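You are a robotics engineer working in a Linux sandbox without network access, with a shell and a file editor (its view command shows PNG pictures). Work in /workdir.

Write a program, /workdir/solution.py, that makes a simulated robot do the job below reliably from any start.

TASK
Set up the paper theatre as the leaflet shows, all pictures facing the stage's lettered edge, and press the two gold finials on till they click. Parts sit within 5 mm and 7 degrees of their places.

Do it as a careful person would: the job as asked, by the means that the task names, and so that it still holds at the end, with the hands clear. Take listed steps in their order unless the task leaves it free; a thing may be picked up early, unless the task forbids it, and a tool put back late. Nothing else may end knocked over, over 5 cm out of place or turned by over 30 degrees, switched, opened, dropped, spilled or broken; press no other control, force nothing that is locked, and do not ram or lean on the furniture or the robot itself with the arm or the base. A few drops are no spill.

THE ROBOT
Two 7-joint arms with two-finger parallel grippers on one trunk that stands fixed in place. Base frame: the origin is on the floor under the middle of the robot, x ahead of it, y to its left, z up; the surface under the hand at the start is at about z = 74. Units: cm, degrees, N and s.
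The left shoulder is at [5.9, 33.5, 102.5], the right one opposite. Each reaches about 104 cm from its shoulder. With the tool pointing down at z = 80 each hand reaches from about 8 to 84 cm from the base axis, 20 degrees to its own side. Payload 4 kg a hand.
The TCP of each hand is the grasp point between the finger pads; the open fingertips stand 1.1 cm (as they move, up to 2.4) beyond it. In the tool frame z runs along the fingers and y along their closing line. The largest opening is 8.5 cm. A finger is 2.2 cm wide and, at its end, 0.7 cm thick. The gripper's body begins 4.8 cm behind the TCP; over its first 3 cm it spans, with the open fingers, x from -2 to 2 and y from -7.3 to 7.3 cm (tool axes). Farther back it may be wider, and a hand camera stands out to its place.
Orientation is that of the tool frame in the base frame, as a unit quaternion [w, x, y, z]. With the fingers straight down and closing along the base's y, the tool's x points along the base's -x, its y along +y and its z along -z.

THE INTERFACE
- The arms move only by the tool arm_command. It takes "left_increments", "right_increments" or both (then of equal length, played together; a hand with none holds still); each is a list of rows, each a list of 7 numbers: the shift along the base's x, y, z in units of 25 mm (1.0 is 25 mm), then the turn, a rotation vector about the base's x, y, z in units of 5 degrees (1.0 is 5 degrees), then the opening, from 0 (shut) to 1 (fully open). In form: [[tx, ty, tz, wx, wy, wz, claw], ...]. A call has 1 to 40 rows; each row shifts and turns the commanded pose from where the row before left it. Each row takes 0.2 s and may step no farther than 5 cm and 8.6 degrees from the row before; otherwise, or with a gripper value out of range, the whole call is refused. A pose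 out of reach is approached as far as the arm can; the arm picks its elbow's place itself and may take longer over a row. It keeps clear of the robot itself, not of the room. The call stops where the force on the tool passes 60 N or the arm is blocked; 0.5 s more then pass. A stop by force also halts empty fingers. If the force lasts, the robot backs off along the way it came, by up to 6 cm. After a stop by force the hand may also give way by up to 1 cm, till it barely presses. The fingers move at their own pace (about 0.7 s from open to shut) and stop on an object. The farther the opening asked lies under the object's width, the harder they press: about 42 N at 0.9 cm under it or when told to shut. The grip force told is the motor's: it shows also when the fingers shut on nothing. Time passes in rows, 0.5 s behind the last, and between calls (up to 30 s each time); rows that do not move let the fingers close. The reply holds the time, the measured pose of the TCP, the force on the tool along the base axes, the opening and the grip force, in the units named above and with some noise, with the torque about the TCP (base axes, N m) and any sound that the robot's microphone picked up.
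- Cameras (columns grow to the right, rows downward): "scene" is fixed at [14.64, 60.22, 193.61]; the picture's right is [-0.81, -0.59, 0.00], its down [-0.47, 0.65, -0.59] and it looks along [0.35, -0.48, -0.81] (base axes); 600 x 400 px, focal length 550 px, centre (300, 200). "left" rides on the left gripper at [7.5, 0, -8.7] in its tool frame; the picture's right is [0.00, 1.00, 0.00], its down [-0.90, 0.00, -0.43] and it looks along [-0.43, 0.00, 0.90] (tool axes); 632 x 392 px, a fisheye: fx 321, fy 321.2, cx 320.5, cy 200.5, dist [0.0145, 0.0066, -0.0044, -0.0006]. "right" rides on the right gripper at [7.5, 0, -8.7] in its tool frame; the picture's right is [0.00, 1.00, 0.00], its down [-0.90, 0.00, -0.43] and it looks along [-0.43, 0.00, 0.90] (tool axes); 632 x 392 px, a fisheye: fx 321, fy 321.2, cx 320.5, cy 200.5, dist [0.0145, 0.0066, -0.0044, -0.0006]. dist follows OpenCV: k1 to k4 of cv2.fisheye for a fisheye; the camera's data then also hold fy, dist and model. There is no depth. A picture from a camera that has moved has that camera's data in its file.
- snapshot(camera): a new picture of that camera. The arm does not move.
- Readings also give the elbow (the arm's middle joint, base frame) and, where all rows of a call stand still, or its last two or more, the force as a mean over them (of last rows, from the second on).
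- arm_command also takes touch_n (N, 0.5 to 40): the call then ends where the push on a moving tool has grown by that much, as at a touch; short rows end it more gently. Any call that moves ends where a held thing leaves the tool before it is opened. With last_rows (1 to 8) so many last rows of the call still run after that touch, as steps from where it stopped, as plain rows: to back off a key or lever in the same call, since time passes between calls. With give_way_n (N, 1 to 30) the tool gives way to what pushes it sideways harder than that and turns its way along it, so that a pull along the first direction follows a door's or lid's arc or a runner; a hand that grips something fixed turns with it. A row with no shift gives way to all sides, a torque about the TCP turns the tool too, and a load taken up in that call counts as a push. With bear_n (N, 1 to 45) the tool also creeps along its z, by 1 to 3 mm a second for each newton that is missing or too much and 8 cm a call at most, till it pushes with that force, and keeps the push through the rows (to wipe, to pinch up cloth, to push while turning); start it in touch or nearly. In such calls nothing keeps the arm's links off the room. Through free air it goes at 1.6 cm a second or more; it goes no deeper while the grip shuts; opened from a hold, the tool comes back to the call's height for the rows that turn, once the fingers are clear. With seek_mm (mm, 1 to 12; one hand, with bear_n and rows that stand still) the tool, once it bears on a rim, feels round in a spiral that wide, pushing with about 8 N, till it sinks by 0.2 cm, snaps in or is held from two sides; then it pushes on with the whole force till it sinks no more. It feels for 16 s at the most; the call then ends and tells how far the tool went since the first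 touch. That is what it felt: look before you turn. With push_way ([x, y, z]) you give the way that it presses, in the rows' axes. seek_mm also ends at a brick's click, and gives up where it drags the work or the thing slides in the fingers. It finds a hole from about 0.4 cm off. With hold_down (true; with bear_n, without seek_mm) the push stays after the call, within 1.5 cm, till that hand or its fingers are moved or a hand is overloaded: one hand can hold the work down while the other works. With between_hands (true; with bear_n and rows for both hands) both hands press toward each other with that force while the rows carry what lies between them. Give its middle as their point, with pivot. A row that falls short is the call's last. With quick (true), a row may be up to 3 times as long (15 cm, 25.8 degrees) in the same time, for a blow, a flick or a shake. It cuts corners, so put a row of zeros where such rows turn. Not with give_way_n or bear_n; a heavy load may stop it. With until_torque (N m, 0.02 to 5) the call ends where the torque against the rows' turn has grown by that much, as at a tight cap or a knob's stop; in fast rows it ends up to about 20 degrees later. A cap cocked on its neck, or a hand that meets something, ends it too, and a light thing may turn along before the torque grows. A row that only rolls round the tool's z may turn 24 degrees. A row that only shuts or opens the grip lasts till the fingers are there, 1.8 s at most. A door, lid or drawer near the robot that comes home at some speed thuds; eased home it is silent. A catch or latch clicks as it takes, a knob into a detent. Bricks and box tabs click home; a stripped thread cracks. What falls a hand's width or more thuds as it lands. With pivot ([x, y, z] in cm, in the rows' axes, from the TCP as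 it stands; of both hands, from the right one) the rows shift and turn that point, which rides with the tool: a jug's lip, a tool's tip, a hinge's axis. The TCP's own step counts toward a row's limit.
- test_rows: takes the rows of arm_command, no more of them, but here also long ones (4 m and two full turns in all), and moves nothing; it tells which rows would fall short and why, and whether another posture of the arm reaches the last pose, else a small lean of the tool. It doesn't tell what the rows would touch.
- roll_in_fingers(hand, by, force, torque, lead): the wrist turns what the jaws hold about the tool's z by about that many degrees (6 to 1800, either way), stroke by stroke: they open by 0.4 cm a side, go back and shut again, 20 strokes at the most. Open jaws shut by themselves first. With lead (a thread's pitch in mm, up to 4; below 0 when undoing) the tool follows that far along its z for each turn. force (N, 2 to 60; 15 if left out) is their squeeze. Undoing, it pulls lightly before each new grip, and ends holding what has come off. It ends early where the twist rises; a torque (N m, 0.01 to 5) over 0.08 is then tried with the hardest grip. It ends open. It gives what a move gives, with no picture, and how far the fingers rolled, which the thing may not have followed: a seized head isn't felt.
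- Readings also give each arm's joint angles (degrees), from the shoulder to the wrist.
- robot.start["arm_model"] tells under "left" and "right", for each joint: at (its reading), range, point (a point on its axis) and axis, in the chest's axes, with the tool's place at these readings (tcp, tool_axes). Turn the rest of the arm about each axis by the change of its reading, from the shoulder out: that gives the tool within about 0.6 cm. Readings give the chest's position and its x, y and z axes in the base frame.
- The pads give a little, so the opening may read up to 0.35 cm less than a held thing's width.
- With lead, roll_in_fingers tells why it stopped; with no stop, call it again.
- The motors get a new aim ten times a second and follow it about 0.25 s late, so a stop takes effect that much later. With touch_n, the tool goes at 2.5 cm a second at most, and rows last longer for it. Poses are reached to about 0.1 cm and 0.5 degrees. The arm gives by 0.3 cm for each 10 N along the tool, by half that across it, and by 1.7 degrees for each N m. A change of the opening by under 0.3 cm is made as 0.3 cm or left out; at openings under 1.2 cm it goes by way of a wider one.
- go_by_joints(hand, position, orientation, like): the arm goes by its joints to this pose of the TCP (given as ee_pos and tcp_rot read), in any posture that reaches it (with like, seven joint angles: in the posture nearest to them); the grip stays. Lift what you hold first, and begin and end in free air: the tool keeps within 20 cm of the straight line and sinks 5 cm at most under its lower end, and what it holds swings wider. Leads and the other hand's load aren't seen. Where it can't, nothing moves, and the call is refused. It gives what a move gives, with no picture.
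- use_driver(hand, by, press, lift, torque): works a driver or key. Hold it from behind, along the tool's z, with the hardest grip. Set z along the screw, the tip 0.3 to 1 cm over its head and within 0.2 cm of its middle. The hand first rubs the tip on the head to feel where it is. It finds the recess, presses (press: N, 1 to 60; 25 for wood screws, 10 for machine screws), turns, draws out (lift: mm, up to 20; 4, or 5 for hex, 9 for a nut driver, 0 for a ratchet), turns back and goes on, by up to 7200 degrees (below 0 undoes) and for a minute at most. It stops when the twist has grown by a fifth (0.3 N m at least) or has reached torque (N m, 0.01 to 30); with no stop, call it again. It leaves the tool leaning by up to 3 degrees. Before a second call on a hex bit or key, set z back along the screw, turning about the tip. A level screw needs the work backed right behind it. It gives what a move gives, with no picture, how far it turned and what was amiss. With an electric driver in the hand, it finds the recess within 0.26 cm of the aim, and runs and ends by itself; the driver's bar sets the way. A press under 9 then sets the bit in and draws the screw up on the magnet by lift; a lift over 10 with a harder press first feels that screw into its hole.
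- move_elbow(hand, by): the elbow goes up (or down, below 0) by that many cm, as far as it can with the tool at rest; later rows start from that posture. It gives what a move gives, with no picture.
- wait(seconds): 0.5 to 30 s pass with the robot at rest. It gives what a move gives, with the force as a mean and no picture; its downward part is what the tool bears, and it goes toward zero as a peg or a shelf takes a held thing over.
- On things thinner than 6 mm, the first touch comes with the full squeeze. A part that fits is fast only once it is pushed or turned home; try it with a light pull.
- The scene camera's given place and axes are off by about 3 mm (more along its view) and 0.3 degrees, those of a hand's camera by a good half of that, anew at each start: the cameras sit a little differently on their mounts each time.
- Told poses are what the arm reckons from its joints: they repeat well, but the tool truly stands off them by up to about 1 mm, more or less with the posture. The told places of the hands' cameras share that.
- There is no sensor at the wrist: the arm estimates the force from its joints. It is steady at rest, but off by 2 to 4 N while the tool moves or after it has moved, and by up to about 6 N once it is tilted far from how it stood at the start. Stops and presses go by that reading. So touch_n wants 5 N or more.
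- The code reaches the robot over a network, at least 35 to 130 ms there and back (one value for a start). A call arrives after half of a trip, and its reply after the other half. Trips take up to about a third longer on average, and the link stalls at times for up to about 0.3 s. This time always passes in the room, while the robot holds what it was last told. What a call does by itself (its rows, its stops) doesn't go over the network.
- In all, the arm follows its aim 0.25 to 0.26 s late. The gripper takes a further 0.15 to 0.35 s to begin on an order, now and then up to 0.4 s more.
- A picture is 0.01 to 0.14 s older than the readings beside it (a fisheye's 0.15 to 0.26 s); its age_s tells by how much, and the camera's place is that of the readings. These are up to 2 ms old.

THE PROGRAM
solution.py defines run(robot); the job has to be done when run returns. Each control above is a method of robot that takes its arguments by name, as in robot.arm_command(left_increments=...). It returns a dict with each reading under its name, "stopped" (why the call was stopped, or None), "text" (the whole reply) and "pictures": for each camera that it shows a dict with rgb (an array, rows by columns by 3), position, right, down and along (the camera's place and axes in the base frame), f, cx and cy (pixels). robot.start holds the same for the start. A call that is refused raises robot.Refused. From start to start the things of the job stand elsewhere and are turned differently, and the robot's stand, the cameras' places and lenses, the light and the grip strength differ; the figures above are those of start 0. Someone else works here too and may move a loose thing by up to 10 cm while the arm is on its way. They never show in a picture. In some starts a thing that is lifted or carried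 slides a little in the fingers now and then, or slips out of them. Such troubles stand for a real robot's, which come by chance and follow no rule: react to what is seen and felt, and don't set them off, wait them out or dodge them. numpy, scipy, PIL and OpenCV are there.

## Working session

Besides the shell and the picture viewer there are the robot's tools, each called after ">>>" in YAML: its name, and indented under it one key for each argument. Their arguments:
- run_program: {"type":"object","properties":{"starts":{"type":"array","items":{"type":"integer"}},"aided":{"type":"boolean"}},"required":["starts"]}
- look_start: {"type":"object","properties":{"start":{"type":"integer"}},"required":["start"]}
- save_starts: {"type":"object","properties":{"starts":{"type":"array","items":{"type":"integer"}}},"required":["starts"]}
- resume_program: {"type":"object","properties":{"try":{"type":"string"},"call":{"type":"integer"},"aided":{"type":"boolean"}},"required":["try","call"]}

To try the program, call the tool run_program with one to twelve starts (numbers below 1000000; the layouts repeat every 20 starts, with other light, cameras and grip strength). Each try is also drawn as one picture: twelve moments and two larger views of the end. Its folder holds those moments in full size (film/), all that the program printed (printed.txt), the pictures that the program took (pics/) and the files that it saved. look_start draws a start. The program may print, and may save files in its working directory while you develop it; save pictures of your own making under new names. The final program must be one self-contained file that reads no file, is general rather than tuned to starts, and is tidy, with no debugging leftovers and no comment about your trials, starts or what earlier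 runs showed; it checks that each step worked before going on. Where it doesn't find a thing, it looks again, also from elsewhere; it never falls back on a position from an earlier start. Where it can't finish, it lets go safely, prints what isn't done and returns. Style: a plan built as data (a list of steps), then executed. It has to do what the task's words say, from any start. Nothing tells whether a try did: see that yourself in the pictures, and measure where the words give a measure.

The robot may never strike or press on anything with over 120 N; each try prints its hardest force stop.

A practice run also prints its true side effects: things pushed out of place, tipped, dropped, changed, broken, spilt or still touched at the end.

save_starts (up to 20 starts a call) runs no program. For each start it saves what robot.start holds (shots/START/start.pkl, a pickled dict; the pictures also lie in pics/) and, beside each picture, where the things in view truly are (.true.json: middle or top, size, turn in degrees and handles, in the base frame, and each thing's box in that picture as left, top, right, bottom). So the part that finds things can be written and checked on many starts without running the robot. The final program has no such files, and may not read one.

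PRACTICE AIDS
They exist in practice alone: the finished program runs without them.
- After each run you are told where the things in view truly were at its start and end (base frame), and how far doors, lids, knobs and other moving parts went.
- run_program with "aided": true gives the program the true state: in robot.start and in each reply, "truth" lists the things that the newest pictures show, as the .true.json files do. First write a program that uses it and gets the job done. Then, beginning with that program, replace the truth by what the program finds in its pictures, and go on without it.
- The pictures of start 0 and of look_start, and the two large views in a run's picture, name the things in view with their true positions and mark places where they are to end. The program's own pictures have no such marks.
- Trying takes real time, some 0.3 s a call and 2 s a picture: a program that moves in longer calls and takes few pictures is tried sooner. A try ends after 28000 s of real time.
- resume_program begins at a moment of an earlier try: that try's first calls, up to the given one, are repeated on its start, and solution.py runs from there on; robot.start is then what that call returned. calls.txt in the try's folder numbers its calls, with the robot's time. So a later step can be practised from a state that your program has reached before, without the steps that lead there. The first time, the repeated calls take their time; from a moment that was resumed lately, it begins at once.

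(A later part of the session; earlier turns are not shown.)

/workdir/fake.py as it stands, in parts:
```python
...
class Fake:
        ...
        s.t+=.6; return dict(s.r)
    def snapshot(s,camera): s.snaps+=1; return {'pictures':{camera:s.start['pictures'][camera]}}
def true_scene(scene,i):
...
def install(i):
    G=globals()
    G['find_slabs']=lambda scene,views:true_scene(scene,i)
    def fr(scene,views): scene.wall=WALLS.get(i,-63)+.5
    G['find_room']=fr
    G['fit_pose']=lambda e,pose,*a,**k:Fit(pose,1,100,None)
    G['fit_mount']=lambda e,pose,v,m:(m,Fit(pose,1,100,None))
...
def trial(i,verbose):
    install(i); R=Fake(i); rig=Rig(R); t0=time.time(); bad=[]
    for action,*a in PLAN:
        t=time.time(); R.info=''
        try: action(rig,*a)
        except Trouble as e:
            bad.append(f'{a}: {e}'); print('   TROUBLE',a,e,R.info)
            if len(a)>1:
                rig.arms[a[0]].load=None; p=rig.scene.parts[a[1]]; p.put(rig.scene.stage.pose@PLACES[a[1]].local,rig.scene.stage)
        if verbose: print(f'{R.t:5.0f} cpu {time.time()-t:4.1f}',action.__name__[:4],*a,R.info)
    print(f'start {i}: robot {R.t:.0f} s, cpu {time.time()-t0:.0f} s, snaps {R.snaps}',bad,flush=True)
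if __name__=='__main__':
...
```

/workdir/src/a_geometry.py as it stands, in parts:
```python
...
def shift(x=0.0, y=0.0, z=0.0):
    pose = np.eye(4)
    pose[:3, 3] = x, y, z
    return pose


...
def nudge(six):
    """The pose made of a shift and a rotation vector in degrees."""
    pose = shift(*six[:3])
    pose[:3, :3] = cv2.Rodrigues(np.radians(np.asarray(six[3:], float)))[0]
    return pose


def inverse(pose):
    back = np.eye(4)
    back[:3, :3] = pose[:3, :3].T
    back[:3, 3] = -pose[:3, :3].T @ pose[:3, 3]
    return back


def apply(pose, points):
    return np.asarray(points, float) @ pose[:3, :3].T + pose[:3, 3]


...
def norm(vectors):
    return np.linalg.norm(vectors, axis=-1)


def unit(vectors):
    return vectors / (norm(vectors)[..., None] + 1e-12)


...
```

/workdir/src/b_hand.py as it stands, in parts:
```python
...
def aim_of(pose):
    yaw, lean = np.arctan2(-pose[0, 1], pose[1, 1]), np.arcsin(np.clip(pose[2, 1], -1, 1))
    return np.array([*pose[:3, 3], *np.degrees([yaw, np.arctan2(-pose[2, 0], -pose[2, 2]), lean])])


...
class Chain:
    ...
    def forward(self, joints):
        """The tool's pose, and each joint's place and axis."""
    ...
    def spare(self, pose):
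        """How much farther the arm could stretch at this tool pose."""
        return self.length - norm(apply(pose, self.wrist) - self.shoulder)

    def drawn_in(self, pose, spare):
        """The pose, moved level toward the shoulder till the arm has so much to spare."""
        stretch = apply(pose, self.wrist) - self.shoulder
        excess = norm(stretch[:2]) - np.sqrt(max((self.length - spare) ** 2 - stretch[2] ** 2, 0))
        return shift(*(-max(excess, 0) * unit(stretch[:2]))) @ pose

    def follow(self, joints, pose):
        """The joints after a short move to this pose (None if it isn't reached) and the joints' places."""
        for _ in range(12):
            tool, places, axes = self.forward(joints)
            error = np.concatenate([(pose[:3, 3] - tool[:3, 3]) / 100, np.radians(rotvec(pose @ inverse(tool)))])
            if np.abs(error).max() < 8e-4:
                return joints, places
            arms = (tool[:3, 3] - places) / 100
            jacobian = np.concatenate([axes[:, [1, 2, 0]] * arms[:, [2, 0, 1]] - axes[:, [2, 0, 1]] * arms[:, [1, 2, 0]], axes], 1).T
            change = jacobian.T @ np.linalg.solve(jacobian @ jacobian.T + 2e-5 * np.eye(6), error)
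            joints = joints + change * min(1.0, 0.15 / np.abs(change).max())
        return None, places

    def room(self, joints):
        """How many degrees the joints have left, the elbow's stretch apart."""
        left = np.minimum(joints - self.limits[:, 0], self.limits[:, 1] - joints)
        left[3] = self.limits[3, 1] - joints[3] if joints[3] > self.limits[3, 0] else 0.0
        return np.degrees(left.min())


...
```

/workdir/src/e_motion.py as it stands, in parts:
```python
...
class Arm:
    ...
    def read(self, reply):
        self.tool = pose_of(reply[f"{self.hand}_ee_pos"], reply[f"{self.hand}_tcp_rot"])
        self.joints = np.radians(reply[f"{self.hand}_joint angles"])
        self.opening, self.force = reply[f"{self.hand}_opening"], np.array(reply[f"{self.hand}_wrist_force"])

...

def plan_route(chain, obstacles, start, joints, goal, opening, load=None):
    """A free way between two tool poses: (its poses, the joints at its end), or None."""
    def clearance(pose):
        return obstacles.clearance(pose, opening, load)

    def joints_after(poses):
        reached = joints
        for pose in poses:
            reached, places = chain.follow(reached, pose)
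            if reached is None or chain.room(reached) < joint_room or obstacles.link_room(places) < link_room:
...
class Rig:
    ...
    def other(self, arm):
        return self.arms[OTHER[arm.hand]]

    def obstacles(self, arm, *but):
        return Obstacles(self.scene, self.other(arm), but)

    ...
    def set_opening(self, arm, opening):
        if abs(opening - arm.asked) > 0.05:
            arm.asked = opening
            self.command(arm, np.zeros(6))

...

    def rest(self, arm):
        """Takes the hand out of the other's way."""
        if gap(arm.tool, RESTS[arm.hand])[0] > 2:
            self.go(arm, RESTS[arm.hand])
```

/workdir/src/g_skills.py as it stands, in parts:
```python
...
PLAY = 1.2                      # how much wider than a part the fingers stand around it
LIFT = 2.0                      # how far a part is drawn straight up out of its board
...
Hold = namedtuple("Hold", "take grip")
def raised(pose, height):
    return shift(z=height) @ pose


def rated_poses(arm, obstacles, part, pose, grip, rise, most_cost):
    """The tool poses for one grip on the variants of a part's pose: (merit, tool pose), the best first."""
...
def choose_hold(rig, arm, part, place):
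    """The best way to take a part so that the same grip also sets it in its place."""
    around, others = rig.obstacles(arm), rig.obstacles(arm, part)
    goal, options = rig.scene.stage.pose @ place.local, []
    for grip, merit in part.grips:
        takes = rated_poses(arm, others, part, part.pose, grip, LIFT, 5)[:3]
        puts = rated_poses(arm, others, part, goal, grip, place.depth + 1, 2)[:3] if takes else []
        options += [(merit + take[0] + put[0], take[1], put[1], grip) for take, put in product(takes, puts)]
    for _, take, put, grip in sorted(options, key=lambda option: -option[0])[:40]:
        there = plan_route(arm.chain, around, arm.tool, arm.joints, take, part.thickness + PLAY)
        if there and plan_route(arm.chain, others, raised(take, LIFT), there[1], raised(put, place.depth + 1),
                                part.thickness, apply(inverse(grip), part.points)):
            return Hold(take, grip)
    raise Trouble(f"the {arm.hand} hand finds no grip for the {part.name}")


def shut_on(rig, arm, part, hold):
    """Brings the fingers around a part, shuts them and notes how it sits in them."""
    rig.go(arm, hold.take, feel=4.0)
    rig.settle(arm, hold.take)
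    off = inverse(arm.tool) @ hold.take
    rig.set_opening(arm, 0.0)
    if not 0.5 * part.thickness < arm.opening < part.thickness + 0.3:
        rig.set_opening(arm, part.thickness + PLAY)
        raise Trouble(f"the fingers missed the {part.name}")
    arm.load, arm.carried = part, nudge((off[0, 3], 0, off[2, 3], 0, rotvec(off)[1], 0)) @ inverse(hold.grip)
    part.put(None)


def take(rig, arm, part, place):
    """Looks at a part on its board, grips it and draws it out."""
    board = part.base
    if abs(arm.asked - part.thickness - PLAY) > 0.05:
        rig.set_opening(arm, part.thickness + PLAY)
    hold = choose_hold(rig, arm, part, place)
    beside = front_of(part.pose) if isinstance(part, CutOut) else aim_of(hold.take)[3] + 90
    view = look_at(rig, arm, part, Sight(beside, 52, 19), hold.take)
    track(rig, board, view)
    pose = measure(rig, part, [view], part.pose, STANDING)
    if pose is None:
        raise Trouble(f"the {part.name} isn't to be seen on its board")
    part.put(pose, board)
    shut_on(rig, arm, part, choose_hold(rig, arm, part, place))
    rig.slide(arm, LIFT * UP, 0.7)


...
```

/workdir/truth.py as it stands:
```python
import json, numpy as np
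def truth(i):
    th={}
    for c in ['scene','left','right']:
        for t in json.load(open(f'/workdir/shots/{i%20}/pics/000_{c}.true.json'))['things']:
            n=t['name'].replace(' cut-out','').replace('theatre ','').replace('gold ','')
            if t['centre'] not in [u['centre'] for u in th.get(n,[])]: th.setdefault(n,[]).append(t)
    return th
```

```bash
cd /workdir && python3 - <<'E'
p='src/b_hand.py'; s=open(p).read()
s=s.replace('''    def room(self, joints):''','''    def sag(self, joints):
        """How much higher the elbow could stand with the tool at rest."""
        shoulder, elbow, wrist = self.forward(joints)[1][1::2]
        line = unit(wrist - shoulder)
        out = elbow - shoulder - (elbow - shoulder) @ line * line
        return norm(out) * norm(line[:2]) - out[2]

    def room(self, joints):''')
open(p,'w').write(s)
p='src/e_motion.py'; s=open(p).read()
s=s.replace('''    def rest(self, arm):''','''    def raise_elbow(self, arm):
        """The elbow drifts outward over many moves; this brings it back up, away from the wall."""
        sag = arm.chain.sag(arm.joints)
        if sag > 3:
            arm.read(self.robot.move_elbow(hand=arm.hand, by=float(sag - 0.7)))

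    def rest(self, arm):''')
open(p,'w').write(s)
p='src/g_skills.py'; s=open(p).read()
s=s.replace('''    if abs(arm.asked - part.thickness - PLAY) > 0.05:
        rig.set_opening(arm, part.thickness + PLAY)
    hold = choose''','''    rig.set_opening(arm, part.thickness + PLAY)
    rig.raise_elbow(arm)
    hold = choose''')
open(p,'w').write(s)
p='fake.py'; s=open(p).read()
s=s.replace('''    def snapshot(s,camera)''','''    def move_elbow(s,hand,by):
        c=s.ch[hand]; q=s.q[hand]; z0=c.forward(q)[1][3,2]
        for _ in range(200):
            tool,pl,ax=c.forward(q)
            if pl[3,2]>=z0+by: break
            J=np.concatenate([np.cross(ax,(tool[:3,3]-pl)/100),ax],1).T; n=np.linalg.svd(J)[2][-1]
            n=n*np.sign(c.forward(q+n*.01)[1][3,2]-pl[3,2]); q2=c.follow(q+n*.03,s.P[hand])[0]
            if c.room(q2)<1: break
            q=q2
        s.q[hand]=q; s.r[hand+'_joint angles']=list(np.degrees(q)); s.t+=2; s.elb=getattr(s,'elb',0)+1; return dict(s.r)
    def snapshot(s,camera)''').replace("snaps {R.snaps}'","snaps {R.snaps} elbows {getattr(R,\"elb\",0)}'")
open(p,'w').write(s)
E
export OMP_NUM_THREADS=1; (python3 fake.py v 0 1 3 4 5 6 7 8 9 10 > tmp/f1.txt 2>&1 &) ; python3 fake.py v 11 12 13 14 15 16 17 18 19 > tmp/f2.txt 2>&1; sleep 45; grep -h -E "TROUBLE|^start|!!|Error" tmp/f1.txt tmp/f2.txt | cut -c1-200
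```

```text
start 0: robot 345 s, cpu 19 s, snaps 47 elbows 0 []
start 1: robot 374 s, cpu 26 s, snaps 47 elbows 0 []
start 3: robot 333 s, cpu 16 s, snaps 47 elbows 0 []
start 4: robot 368 s, cpu 23 s, snaps 47 elbows 0 []
   TROUBLE ['right', 'first post'] the right hand finds no grip for the first post 
   TROUBLE ['right', 'second post'] the right hand finds no grip for the second post 
start 5: robot 313 s, cpu 85 s, snaps 41 elbows 1 ["['right', 'first post']: the right hand finds no grip for the first post", "['right', 'second post']: the right hand finds no grip for the second po
   TROUBLE ['left', 'backdrop'] the left hand finds no grip for the backdrop 
start 6: robot 350 s, cpu 22 s, snaps 44 elbows 1 ["['left', 'backdrop']: the left hand finds no grip for the backdrop"]
start 7: robot 332 s, cpu 15 s, snaps 47 elbows 1 []
start 8: robot 356 s, cpu 20 s, snaps 47 elbows 1 []
start 9: robot 388 s, cpu 30 s, snaps 47 elbows 0 []
   TROUBLE ['left', 'backdrop'] the left hand finds no grip for the backdrop 
start 11: robot 306 s, cpu 15 s, snaps 44 elbows 0 ["['left', 'backdrop']: the left hand finds no grip for the backdrop"]
start 12: robot 364 s, cpu 24 s, snaps 47 elbows 1 []
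   TROUBLE ['right', 'first post'] the right hand finds no grip for the first post 
   TROUBLE ['right', 'second post'] the right hand finds no grip for the second post 
start 13: robot 317 s, cpu 60 s, snaps 41 elbows 1 ["['right', 'first post']: the right hand finds no grip for the first post", "['right', 'second post']: the right hand finds no grip for the second p
start 14: robot 329 s, cpu 14 s, snaps 47 elbows 0 []
start 15: robot 340 s, cpu 15 s, snaps 47 elbows 0 []
start 16: robot 327 s, cpu 14 s, snaps 47 elbows 0 []
start 17: robot 383 s, cpu 43 s, snaps 47 elbows 3 []
start 18: robot 346 s, cpu 20 s, snaps 47 elbows 0 []
start 19: robot 332 s, cpu 14 s, snaps 47 elbows 0 []
```

```bash
cd /workdir && grep -B14 "^start 5" tmp/f1.txt | cut -c1-210; grep -B14 "^start 17" tmp/f2.txt | cut -c1-210; cat > tmp/d1.py <<'E'
exec(open('/workdir/fake.py').read().split("if __name__")[0])
def upto(i,name):
    install(i); R=Fake(i); rig=Rig(R)
    for action,*a in PLAN:
        if a[-1:]==[name]: return rig
        R.info=''; action(rig,*a)
def why(rig,hand,name):
    arm=rig.arms[hand]; part=rig.scene.parts[name]; place=PLACES[name]; rig.rest(rig.other(arm))
    print('now',aim_of(arm.tool),np.degrees(arm.joints),arm.chain.sag(arm.joints))
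    around, others = rig.obstacles(arm), rig.obstacles(arm, part)
    goal, options = rig.scene.stage.pose @ place.local, []
    for grip, merit in part.grips:
        takes = rated_poses(arm, others, part, part.pose, grip, LIFT, 5)[:3]
        puts = rated_poses(arm, others, part, goal, grip, place.depth + 1, 2)[:3]
        if takes or puts: print(aim_of(grip),len(takes),len(puts))
        options += [(merit + take[0] + put[0], take[1], put[1], grip) for take, put in product(takes, puts)]
    for m, take, put, grip in sorted(options, key=lambda option: -option[0])[:12]:
        there = plan_route(arm.chain, around, arm.tool, arm.joints, take, part.thickness + PLAY)
        r2=there and plan_route(arm.chain, others, raised(take, LIFT), there[1], raised(put, place.depth + 1), part.thickness, apply(inverse(grip), part.points))
        print(round(m,1),aim_of(take),aim_of(put),there and np.degrees(there[1]),bool(r2))
if __name__=='__main__':
  why(upto(int(sys.argv[1]),sys.argv[3]),sys.argv[2],sys.argv[3])
E
python3 tmp/d1.py 5 right "first post"; python3 tmp/d1.py 11 left backdrop | tail -40
```

```text
   64 cpu  2.5 set_ left cottage take [ 66.5  24.1  82.1 -90.    0.    0. ] grip z7.7 spare 11.2 room 1.59 | put [54.   3.2 83.4 18.   0.  -0. ] spare 15.4 room 2.00 J [ 13.  52. -37.  77.  33.  62. 107.]
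   95 cpu  3.1 set_ left fir tree take [ 66.5  35.1  84.4 -90.    0.    0. ] grip z10.0 spare 11.5 room 1.62 | put [60.8  5.5 85.7 18.   0.  -0. ] spare 10.2 room 2.00 J [ 11.  56. -37.  62.  32.  71. 117.]
  122 cpu  1.4 set_ right apple tree take [ 74.8 -25.8  84.7 -93.    0.    0. ] grip z10.3 spare 2.8 room 2.00 | put [47.1  1.  86.  18.   0.  -0. ] spare 17.7 room 2.00 J [ 14.  50. -49.  82.  39.  65. 129.]
  147 cpu  1.3 set_ left backdrop take [74.5 30.6 88.7 90.   0.   0. ] grip z14.3 spare 2.7 room 2.00 | put [  52.8    6.9   90.  -162.     0.     0. ] spare 16.4 room 2.00 J [ 28.  38.  -2.  80.   2.  62. -48.
  172 cpu  1.7 set_ left tulip take [59.5 23.1 82.8 90.   0.   0. ] grip z8.4 spare 17.7 room 2.00 | put [  55.3   -0.9   84.1 -162.     0.    -0. ] spare 11.9 room 0.82 J [ 33.  50.  -4.  68.   3.  62. -54.]
  198 cpu  1.6 set_ left sunflower take [ 59.5  34.8  82.3  90.  -40.    0. ] grip z7.9 spare 15.7 room 2.00 | put [  60.6    0.8   83.6 -162.   -40.     0. ] spare 20.4 room 1.16 J [ 67.  52.  35.  91.  21.  2
  224 cpu  1.9 set_ right pink flower take [ 66.4 -23.8  83.5 -93.   30.    0. ] grip z9.1 spare 6.7 room 2.00 | put [47.4 -3.5 84.8 18.  30.  -0. ] spare 35.6 room 0.26 J [ 21.  34. -30. 120.  90.  28.  73.]
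  250 cpu  1.6 set_ left toadstool take [ 52.5  26.9  79.6  90.  -10.    0. ] grip z5.2 spare 26.2 room 1.45 | put [  60.4   -4.1   80.9 -162.   -10.    -0. ] spare 9.7 room 0.40 J [ 42.  56.   9.  62.   1.  57
  276 cpu  1.4 set_ right snail take [ 57.8 -24.9  79.7 -93.  -10.    0. ] grip z5.3 spare 21.0 room 1.55 | put [ 52.8  -6.6  81.   18.  -10.    0. ] spare 13.4 room 0.66 J [  5.  63. -53.  71.  43.  77. 141.]
   TROUBLE ['right', 'first post'] the right hand finds no grip for the first post 
  279 cpu 34.3 set_ right first post 
   TROUBLE ['right', 'second post'] the right hand finds no grip for the second post 
  279 cpu 31.7 set_ right second post 
  313 cpu  2.3 set_ right arch take [ 64.9 -42.1  80.8  -3.    0.    0. ] grip z4.0 spare 12.9 room 2.00 | put [  57.7   -8.4   95.7 -162.     0.     0. ] spare 10.9 room 2.00 J [ 41.  42.  32.  66. -21.  78.  
start 5: robot 313 s, cpu 85 s, snaps 41 elbows 1 ["['right', 'first post']: the right hand finds no grip for the first post", "['right', 'second post']: the right hand finds no grip for the second post"]
   18 cpu  0.2 cali right 
   37 cpu  0.3 cali left 
   64 cpu  2.2 set_ left cottage take [ 66.9  24.4  82.1 -92.    0.    0. ] grip z7.7 spare 10.9 room 1.59 | put [64.3  6.1 83.4 -6.   0.   0. ] spare 8.0 room 2.00 J [ 16.  58. -22.  55.  20.  70. 151.]
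   97 cpu  3.2 set_ left fir tree take [ 67.3  35.5  84.4 -92.   10.    0. ] grip z10.0 spare 10.3 room 1.69 | put [71.3  5.4 85.7 -6.  10.   0. ] spare 6.1 room 2.00 J [ 21.  58. -10.  48.  13.  65. 156.]
  123 cpu  1.4 set_ right apple tree take [ 69.1 -22.8  84.7 -79.    0.    0. ] grip z10.3 spare 7.9 room 2.00 | put [57.1  6.9 86.  -6.   0.  -0. ] spare 6.6 room 2.00 J [ 22.  63. -47.  50.  42.  80. 117.]
  150 cpu  1.5 set_ left backdrop take [75.1 30.6 88.7 88.   0.   0. ] grip z14.3 spare 2.2 room 2.00 | put [ 64.7   9.9  90.  174.   -0.    0. ] spare 7.6 room 2.00 J [ 33.  52.  28.  55. -23.  78.  -3.]
  182 cpu  3.3 set_ left tulip take [ 59.9  23.7  82.8 -92.    0.    0. ] grip z8.4 spare 17.5 room 2.00 | put [63.8  1.8 84.1 -6.  -0.   0. ] spare 6.3 room 0.82 J [ 13.  65. -47.  48.  43.  79. 139.]
  207 cpu 16.8 set_ left sunflower take [ 60.3  35.4  82.3  88.  -40.    0. ] grip z7.9 spare 14.2 room 2.00 | put [ 69.3   1.2  83.6 174.  -40.    0. ] spare 20.2 room 1.16 J [ 48.  50.  24.  90.  16.   8. -47
  232 cpu  1.8 set_ right pink flower take [ 60.4 -22.9  83.5 -79.   30.    0. ] grip z9.1 spare 15.2 room 2.00 | put [55.5  2.6 84.8 -6.  30.   0. ] spare 21.7 room 0.26 J [ 27.  48. -35.  92.  72.  53.  76.]
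  257 cpu  1.5 set_ left toadstool take [ 53.   27.7  79.6  88.  -10.    0. ] grip z5.2 spare 25.7 room 1.45 | put [ 67.2  -3.2  80.9 174.  -10.    0. ] spare 6.3 room 0.40 J [ 37.  61.  11.  50.  -6.  60. -23.
  281 cpu  1.2 set_ right snail take [ 52.4 -26.   79.7 -79.  -10.    0. ] grip z5.3 spare 25.1 room 1.55 | put [ 59.2  -2.4  81.   -6.  -10.   -0. ] spare 6.7 room 0.66 J [ 11.  69. -52.  50.  41.  83. 126.]
  305 cpu  5.0 set_ right first post take [ 65.2 -32.6  89.9   1.   15.    0. ] grip z15.5 spare 19.1 room 2.00 | put [75.3 -7.4 90.4 14.  15.   0. ] spare 4.8 room 2.00 J [ 14.  58. -23.  43.  24.  67. 163.]
  343 cpu  2.7 set_ right second post take [ 72.3 -31.3  89.9  21.    0.    0. ] grip z15.5 spare 4.4 room 2.00 | put [50.5 -4.7 90.4 14.   0.  -0. ] spare 17.0 room 2.00 J [  4.  49. -57.  80.  41.  73. 131.]
  383 cpu  1.8 set_ right arch take [  63.5  -41.    80.8 -169.     0.     0. ] grip z4.0 spare 14.6 room 2.00 | put [63.  -6.  95.7 -6.   0.  -0. ] spare 5.6 room 2.00 J [ 22.  49.  -8.  47.   6.  84. 146.]
start 17: robot 383 s, cpu 43 s, snaps 47 elbows 3 []
now [ 63.6 -15.9  86.   18.   -0.   -0. ] [ -5.8  59.8 -54.4  65.   46.4  75.9 154.3] 5.973303741018345
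[-0.   0.  15.5 -0.   0.   0. ] 3 0
[  0.2   0.   15.5  -0.  -15.    0. ] 3 3
[-0.2  0.  15.5 -0.  15.   0. ] 3 3
[  0.3   0.   15.4  -0.  -30.    0. ] 3 3
[-0.3  0.  15.4 -0.  30.   0. ] 3 3
8.4 [ 68.7 -34.6  89.9  27.   15.    0. ] [69.5 -4.6 90.5 18.  15.   0. ] [  -3.8   41.2    3.1   75.9  -13.1   50.9 -139.9] True
8.4 [ 68.7 -34.5  89.9   7.   15.    0. ] [69.5 -4.6 90.5 18.  15.   0. ] [-29.6  52.2 -55.6  76.9  49.2  58.9 156.7] True
8.3 [ 68.7 -34.6  89.9  27.   15.    0. ] [69.5 -4.5 90.5 -2.  15.   0. ] [  -3.8   41.2    3.1   75.9  -13.1   50.9 -139.9] True
8.3 [ 68.7 -34.6  89.9  47.   15.    0. ] [69.5 -4.6 90.5 18.  15.   0. ] [  -9.5   43.9   -3.7   70.7  -11.4   57.  -120.5] True
8.3 [ 68.7 -34.6  89.9  27.   15.    0. ] [69.5 -4.6 90.5 38.  15.   0. ] [  -3.8   41.2    3.1   75.9  -13.1   50.9 -139.9] True
8.3 [ 68.7 -34.5  89.9   7.   15.    0. ] [69.5 -4.5 90.5 -2.  15.   0. ] [-29.6  52.2 -55.6  76.9  49.2  58.9 156.7] True
8.3 [ 68.7 -34.5  89.9   7.   15.    0. ] [69.5 -4.6 90.5 38.  15.   0. ] [-29.6  52.2 -55.6  76.9  49.2  58.9 156.7] True
8.2 [ 68.7 -34.6  89.9  47.   15.    0. ] [69.5 -4.5 90.5 -2.  15.   0. ] [  -9.5   43.9   -3.7   70.7  -11.4   57.  -120.5] True
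8.2 [ 68.7 -34.6  89.9  47.   15.    0. ] [69.5 -4.6 90.5 38.  15.   0. ] [  -9.5   43.9   -3.7   70.7  -11.4   57.  -120.5] True
7.8 [ 68.8 -34.3  89.9  87.  -15.    0. ] [  69.6   -4.7   90.5 -102.   -15.     0. ] [  9.1  52.2   8.2  53.5   8.7  76.6 -99.2] True
7.8 [ 68.5 -34.6  89.8  27.   30.    0. ] [69.3 -4.6 90.4 18.  30.   0. ] [  -5.    36.4    8.3   92.6  -43.4   34.1 -109.5] True
7.8 [ 68.5 -34.5  89.8   7.   30.    0. ] [69.3 -4.6 90.4 18.  30.   0. ] [-34.4  45.  -50.6  95.8  60.5  32.5 142.4] True
[-0.9  0.  16.  -0.  20.   0. ] 1 0
[-1.3  0.  15.8 -0.  30.   0. ] 1 1
[-1.6  0.  15.5 -0.  40.   0. ] 0 1
[ -1.6   0.   15.5 180.  -40.    0. ] 0 1
[ -1.3   0.   15.8 180.  -30.    0. ] 1 1
[ -0.9   0.   16.  180.  -20.    0. ] 1 0
[ -0.4   0.   16.1 180.  -10.    0. ] 1 0
[  0.   -0.   16.1 180.    0.    0. ] 1 0
[  0.4  -0.   16.1 180.   10.    0. ] 1 0
[  0.9  -0.   16.  180.   20.    0. ] 1 0
[  1.3  -0.   15.8 180.   30.    0. ] 1 0
[  1.6  -0.   15.5 180.   40.    0. ] 1 0
[  2.   0.  16.  -0. -40.   0.] 1 0
[  1.6   0.   16.3  -0.  -30.    0. ] 1 0
[  1.1   0.   16.5  -0.  -20.    0. ] 1 0
[  0.5   0.   16.7  -0.  -10.    0. ] 1 0
[-0.   0.  16.7 -0.   0.   0. ] 1 0
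[-0.5  0.  16.7 -0.  10.   0. ] 1 0
[-1.1  0.  16.5 -0.  20.   0. ] 1 0
[-1.6  0.  16.3 -0.  30.   0. ] 1 1
[-2.  0. 16. -0. 40.  0.] 0 1
[ -2.   0.  16. 180. -40.   0.] 0 1
[ -1.6   0.   16.3 180.  -30.    0. ] 1 1
[ -1.1   0.   16.5 180.  -20.    0. ] 1 0
[ -0.5   0.   16.7 180.  -10.    0. ] 1 0
[  0.   -0.   16.7 180.    0.    0. ] 1 0
[  0.5  -0.   16.7 180.   10.    0. ] 1 0
[  1.1  -0.   16.5 180.   20.    0. ] 1 0
[  1.6  -0.   16.3 180.   30.    0. ] 1 0
[  2.  -0.  16. 180.  40.   0.] 1 0
2.2 [ 74.6  37.7  88.6  86.  -30.   -3.5] [ 74.8   2.5  90.   89.  -30.    0. ] None False
0.5 [ 74.5  38.   89.1  86.  -30.   -3.5] [ 74.3   2.8  90.5  89.  -30.   -2. ] None False
-0.3 [ 74.6  37.7  88.6 -94.   30.    3.5] [ 74.3   2.5  90.  -91.   30.    2. ] None False
-0.3 [ 74.5  38.   89.1 -94.   30.    3.5] [ 74.3   2.8  90.5 -91.   30.    2. ] None False
-0.7 [ 74.2  38.3  89.6  86.  -30.   -5. ] [ 74.3   3.1  91.   89.  -30.   -2. ] None False
-0.8 [ 74.1  38.6  90.1  86.  -30.   -5. ] [ 74.3   3.4  91.6  89.  -30.   -2. ] None False
-1.4 [ 74.1  38.9  90.6  86.  -30.   -5. ] [ 74.2   3.7  92.1  89.  -30.   -2. ] None False
-1.6 [ 74.2  38.3  89.6 -94.   30.    5. ] [ 74.3   3.1  91.  -91.   30.    2. ] None False
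-1.7 [ 74.1  38.6  90.1 -94.   30.    5. ] [ 74.3   3.4  91.6 -91.   30.    2. ] None False
-2.3 [ 74.1  38.9  90.6 -94.   30.    5. ] [ 74.2   3.7  92.1 -91.   30.    2. ] None False
```

```bash
cd /workdir && python3 - <<'E'
p='src/b_hand.py'; s=open(p).read()
a=s.index('    def drawn_in'); b=s.index('    def follow(self')
s=s[:a]+'''    def drawn_in(self, pose, spare):
        """The pose, leant by up to 8 degrees and then moved toward the shoulder till the arm has so much to spare."""
        for _ in range(2):
            excess, stretch = spare - self.spare(pose), apply(inverse(pose), self.shoulder) - self.wrist
            if excess <= 0:
                return pose
            axis = np.cross(self.wrist, unit(stretch))
            pose = pose @ nudge((0, 0, 0, *unit(axis) * min(4, np.degrees(excess / norm(axis)))))
        stretch = apply(pose, self.wrist) - self.shoulder
        excess = norm(stretch[:2]) - np.sqrt(max((self.length - spare) ** 2 - stretch[2] ** 2, 0))
        return shift(*(-max(excess, 0) * unit(stretch[:2]))) @ pose

'''+s[b:]
open(p,'w').write(s)
p='src/e_motion.py'; s=open(p).read()
s=s.replace('''def plan_route(chain, obstacles, start, joints, goal, opening, load=None):
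    """A free way between two tool poses: (its poses, the joints at its end), or None."""''','''def plan_route(chain, obstacles, start, joints, goal, opening, load=None, end_room=8):
    """A free way between two tool poses that leaves the joints end_room degrees: (its poses, those joints), or None."""''')
s=s.replace('''                return None
        return reached
''','''                return None
        return reached if chain.room(reached) >= end_room else None
''')
s=s.replace('if sag > 3:','if sag > 3 and abs(np.degrees(arm.joints[6])) < 120:')
open(p,'w').write(s)
p='src/g_skills.py'; s=open(p).read()
s=s.replace('''    for _, take, put, grip in sorted(options, key=lambda option: -option[0])[:40]:
        there = plan_route(arm.chain, around, arm.tool, arm.joints, take, part.thickness + PLAY)
        if there and plan_route(arm.chain, others, raised(take, LIFT), there[1], raised(put, place.depth + 1),
                                part.thickness, apply(inverse(grip), part.points)):
            return Hold(take, grip)
''','''    options.sort(key=lambda option: -option[0])
    for end_room, most in ((22, 12), (8, 50)):
        for _, take, put, grip in options[:most]:
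            there = plan_route(arm.chain, around, arm.tool, arm.joints, take, part.thickness + PLAY, None, end_room)
            if there and plan_route(arm.chain, others, raised(take, LIFT), there[1], raised(put, place.depth + 1),
                                    part.thickness, apply(inverse(grip), part.points), end_room):
                return Hold(take, grip)
''')
open(p,'w').write(s)
E
export OMP_NUM_THREADS=1; (python3 fake.py v 5 6 0 1 2 3 4 7 8 9 > tmp/f1.txt 2>&1 &) ; python3 fake.py v 11 13 10 12 14 15 16 17 18 19 > tmp/f2.txt 2>&1; sleep 20; grep -h -E "TROUBLE|^start|!!|Error" tmp/f1.txt tmp/f2.txt | cut -c1-200; grep -h backdrop tmp/f1.txt tmp/f2.txt | cut -c1-200
```

```text
start 5: robot 386 s, cpu 33 s, snaps 47 elbows 0 []
   TROUBLE ['left', 'backdrop'] the left hand finds no grip for the backdrop 
start 6: robot 350 s, cpu 32 s, snaps 44 elbows 1 ["['left', 'backdrop']: the left hand finds no grip for the backdrop"]
start 0: robot 350 s, cpu 18 s, snaps 47 elbows 0 []
start 1: robot 358 s, cpu 42 s, snaps 47 elbows 0 []
start 2: robot 370 s, cpu 37 s, snaps 47 elbows 0 []
start 3: robot 332 s, cpu 20 s, snaps 47 elbows 0 []
   TROUBLE ['right', 'arch'] the right hand finds no grip for the arch 
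start 4: robot 337 s, cpu 67 s, snaps 45 elbows 0 ["['right', 'arch']: the right hand finds no grip for the arch"]
start 7: robot 332 s, cpu 15 s, snaps 47 elbows 1 []
start 8: robot 343 s, cpu 33 s, snaps 47 elbows 0 []
   TROUBLE ['left', 'backdrop'] the left hand finds no grip for the backdrop 
start 11: robot 306 s, cpu 15 s, snaps 44 elbows 0 ["['left', 'backdrop']: the left hand finds no grip for the backdrop"]
start 13: robot 361 s, cpu 37 s, snaps 47 elbows 0 []
start 10: robot 373 s, cpu 38 s, snaps 47 elbows 0 []
start 12: robot 358 s, cpu 26 s, snaps 47 elbows 0 []
start 14: robot 329 s, cpu 16 s, snaps 47 elbows 0 []
start 15: robot 338 s, cpu 18 s, snaps 47 elbows 0 []
start 16: robot 327 s, cpu 16 s, snaps 47 elbows 0 []
   TROUBLE ['right', 'arch'] the right hand finds no grip for the arch 
start 17: robot 344 s, cpu 85 s, snaps 44 elbows 1 ["['right', 'arch']: the right hand finds no grip for the arch"]
start 18: robot 347 s, cpu 23 s, snaps 47 elbows 0 []
start 19: robot 332 s, cpu 22 s, snaps 47 elbows 0 []
  147 cpu  1.5 set_ left backdrop take [74.5 30.6 88.7 90.   0.   0. ] grip z14.3 spare 2.7 room 2.00 | put [  52.8    6.9   90.  -162.     0.     0. ] spare 16.4 room 2.00 J [ 28.  38.  -2.  80.   2.
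   TROUBLE ['left', 'backdrop'] the left hand finds no grip for the backdrop 
  133 cpu  0.3 set_ left backdrop 
start 6: robot 350 s, cpu 32 s, snaps 44 elbows 1 ["['left', 'backdrop']: the left hand finds no grip for the backdrop"]
  147 cpu  2.0 set_ left backdrop take [72.9 26.8 88.7 94.  10.   0. ] grip z14.3 spare 3.1 room 2.00 | put [ 61.8 -10.3  90.   -4.   10.    0. ] spare 4.4 room 2.00 J [ 38.  57.  -6.  42.  12.  73. 1
  147 cpu  1.3 set_ left backdrop take [73.6 32.2 88.7 83.   0.   0. ] grip z14.3 spare 3.7 room 2.00 | put [  60.1    8.5   90.  -168.    -0.     0. ] spare 11.0 room 2.00 J [ 28.  45.   8.  65.  -6.
  140 cpu  1.3 set_ left backdrop take [73.9 28.3 88.7 97.   0.   0. ] grip z14.3 spare 3.3 room 2.00 | put [  60.5    4.6   90.  -167.     0.     0. ] spare 9.2 room 2.00 J [ 35.  49.  18.  60. -14. 
  135 cpu  1.7 set_ left backdrop take [75.1 32.  88.7 92.   0.   0. ] grip z14.3 spare 2.1 room 2.00 | put [59.7 -8.1 90.  27.   0.  -0. ] spare 3.0 room 2.00 J [ 40.  60.  10.  36.  -9.  85. 119.]
  145 cpu 14.8 set_ left backdrop take [ 75.4  36.   88.7 -90.    0.    0. ] grip z14.3 spare 1.9 room 2.00 | put [ 60.3  -4.6  90.  162.   -0.   -0. ] spare 4.6 room 2.00 J [ 43.  57.  27.  44. -23. 
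  138 cpu  0.9 set_ left backdrop take [ 71.5  33.3  88.6  91.  -30.    0. ] grip z14.2 spare 5.2 room 2.00 | put [ 71.4  -2.5  89.9  83.  -30.   -0. ] spare 1.6 room 2.00 J [ 15.  68. -10.  25. -20. 
  146 cpu  1.2 set_ left backdrop take [76.1 33.2 88.7 89.   0.   0. ] grip z14.3 spare 1.4 room 2.00 | put [ 64.1   6.1  90.  168.    0.    0. ] spare 6.6 room 2.00 J [ 30.  53.  15.  51. -12.  78.  
   TROUBLE ['left', 'backdrop'] the left hand finds no grip for the backdrop 
  117 cpu  0.2 set_ left backdrop 
start 11: robot 306 s, cpu 15 s, snaps 44 elbows 0 ["['left', 'backdrop']: the left hand finds no grip for the backdrop"]
  149 cpu  1.3 set_ left backdrop take [76.1 31.1 88.7 85.   0.   0. ] grip z14.3 spare 1.3 room 2.00 | put [  63.2    8.4   90.  -169.    -0.     0. ] spare 8.3 room 2.00 J [ 26.  50.   7.  57.  -5. 
  147 cpu  1.3 set_ left backdrop take [73.7 26.6 88.7 78.   0.   0. ] grip z14.3 spare 3.2 room 2.00 | put [  60.1    5.6   90.  -179.    -0.     0. ] spare 9.8 room 2.00 J [ 27.  47.   0.  62.  -0. 
  147 cpu  1.4 set_ left backdrop take [75.8 31.9 88.7 90.   0.   0. ] grip z14.3 spare 1.6 room 2.00 | put [  56.     7.5   90.  -172.     0.     0. ] spare 14.2 room 2.00 J [ 37.  42.  19.  74. -14.
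  139 cpu  1.1 set_ left backdrop take [ 70.5  39.3  88.7 102.  -20.    0. ] grip z14.3 spare 7.1 room 2.00 | put [ 70.2   3.2  90.   93.  -20.    0. ] spare 4.6 room 2.00 J [ 14.  58. -10.  42. -11. 
  139 cpu  1.7 set_ left backdrop take [74.7 24.1 88.7 86.  20.  -2. ] grip z14.3 spare 2.2 room 2.00 | put [ 64.2 -14.2  90.    9.   20.    0. ] spare 2.9 room 2.00 J [ 48.  62.   8.  34.  10.  72. 1
  138 cpu  1.0 set_ left backdrop take [ 72.8  33.4  88.7  89.  -20.    0. ] grip z14.3 spare 4.1 room 2.00 | put [ 69.1  -1.8  90.   92.  -20.    0. ] spare 4.1 room 2.00 J [ 25.  59.  15.  40. -32. 
  150 cpu  1.5 set_ left backdrop take [75.1 30.6 88.7 88.   0.   0. ] grip z14.3 spare 2.2 room 2.00 | put [ 64.7   9.9  90.  174.    0.    0. ] spare 7.6 room 2.00 J [ 33.  52.  28.  55. -23.  78.  
  152 cpu  1.3 set_ left backdrop take [72.5 32.  88.7 98.   0.   0. ] grip z14.3 spare 4.8 room 2.00 | put [ 57.6   4.9  90.  164.   -0.    0. ] spare 11.6 room 2.00 J [ 31.  44.   5.  67.  -4.  69. 
  138 cpu  7.0 set_ left backdrop take [ 74.1  31.1  88.7  85.  -20.    0. ] grip z14.3 spare 2.3 room 2.00 | put [ 69.9  -3.   90.   84.  -20.   -2. ] spare 2.5 room 2.00 J [ 23.  63.   8.  32. -26. 
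```

```bash
cd /workdir && ls -la . src tmp runs && cat build.sh && wc -l src/*.py
```

```text
.:
total 88
drwxr-xr-x  8 agent agent 4096 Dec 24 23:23 .
drwxr-xr-x 22 root  root  4096 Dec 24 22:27 ..
-rw-r--r--  1 agent agent 2904 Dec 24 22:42 base.py
-rwxr-xr-x  1 agent agent  166 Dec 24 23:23 build.sh
-rw-r--r--  1 agent agent 1801 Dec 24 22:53 cam.py
-rw-r--r--  1 agent agent 1018 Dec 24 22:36 ex1.py
-rw-r--r--  1 agent agent 4253 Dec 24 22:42 ex2.py
-rw-r--r--  1 agent agent 4384 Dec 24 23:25 fake.py
-rw-r--r--  1 agent agent  949 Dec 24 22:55 kin.py
-rw-r--r--  1 agent agent  819 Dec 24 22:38 mont.py
drwxr-xr-x  2 agent agent 4096 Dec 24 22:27 pics
drwxr-xr-x  5 agent agent 4096 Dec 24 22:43 runs
drwxr-xr-x 22 agent agent 4096 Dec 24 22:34 shots
-rw-r--r--  1 agent agent 7157 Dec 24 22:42 solution.py
drwxr-xr-x  2 agent agent 4096 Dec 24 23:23 src
drwxr-xr-x  3 agent agent 4096 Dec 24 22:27 start0
drwxr-xr-x  2 agent agent 4096 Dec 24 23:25 tmp
-rw-r--r--  1 agent agent  386 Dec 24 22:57 truth.py

runs:
total 20
drwxr-xr-x 5 agent agent 4096 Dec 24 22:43 .
drwxr-xr-x 8 agent agent 4096 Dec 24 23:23 ..
drwxr-xr-x 4 agent agent 4096 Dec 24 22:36 002_start0
drwxr-xr-x 4 agent agent 4096 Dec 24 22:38 003_start0
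drwxr-xr-x 4 agent agent 4096 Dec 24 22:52 004_start2

src:
total 100
drwxr-xr-x 2 agent agent  4096 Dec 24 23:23 .
drwxr-xr-x 8 agent agent  4096 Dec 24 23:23 ..
-rw-r--r-- 1 agent agent  4549 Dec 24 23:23 a_geometry.py
-rw-r--r-- 1 agent agent  6819 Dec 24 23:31 b_hand.py
-rw-r--r-- 1 agent agent 14815 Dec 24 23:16 c_vision.py
-rw-r--r-- 1 agent agent 17490 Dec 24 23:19 d_parts.py
-rw-r--r-- 1 agent agent 13134 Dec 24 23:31 e_motion.py
-rw-r--r-- 1 agent agent  8307 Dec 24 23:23 f_looking.py
-rw-r--r-- 1 agent agent  8049 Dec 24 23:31 g_skills.py
-rw-r--r-- 1 agent agent   701 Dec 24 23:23 h_plan.py

tmp:
total 12832
drwxr-xr-x 2 agent agent    4096 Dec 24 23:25 .
drwxr-xr-x 8 agent agent    4096 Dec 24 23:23 ..
-rw-r--r-- 1 agent agent 2278013 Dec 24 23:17 a.png
-rw-r--r-- 1 agent agent 2990783 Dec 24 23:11 b.png
-rw-r--r-- 1 agent agent    1440 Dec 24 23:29 d1.py
-rw-r--r-- 1 agent agent   26705 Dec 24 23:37 f1.txt
-rw-r--r-- 1 agent agent   26715 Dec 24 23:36 f2.txt
-rw-r--r-- 1 agent agent 3926407 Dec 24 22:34 m0.png
-rw-r--r-- 1 agent agent 3845754 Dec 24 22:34 m1.png
-rw-r--r-- 1 agent agent    2751 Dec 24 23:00 t1.py
-rw-r--r-- 1 agent agent    3144 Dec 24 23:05 t2.py
-rw-r--r-- 1 agent agent     476 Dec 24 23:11 t3.py
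-rw-r--r-- 1 agent agent    1734 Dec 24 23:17 t4.py
#!/bin/bash
# build.sh [extra files...]: joins the sources into solution.py
cd /workdir && cat src/[a-h]_*.py "$@" > solution.py && python3 -m py_compile solution.py
  139 src/a_geometry.py
  140 src/b_hand.py
  298 src/c_vision.py
  326 src/d_parts.py
  277 src/e_motion.py
  163 src/f_looking.py
  164 src/g_skills.py
   27 src/h_plan.py
 1534 total
```

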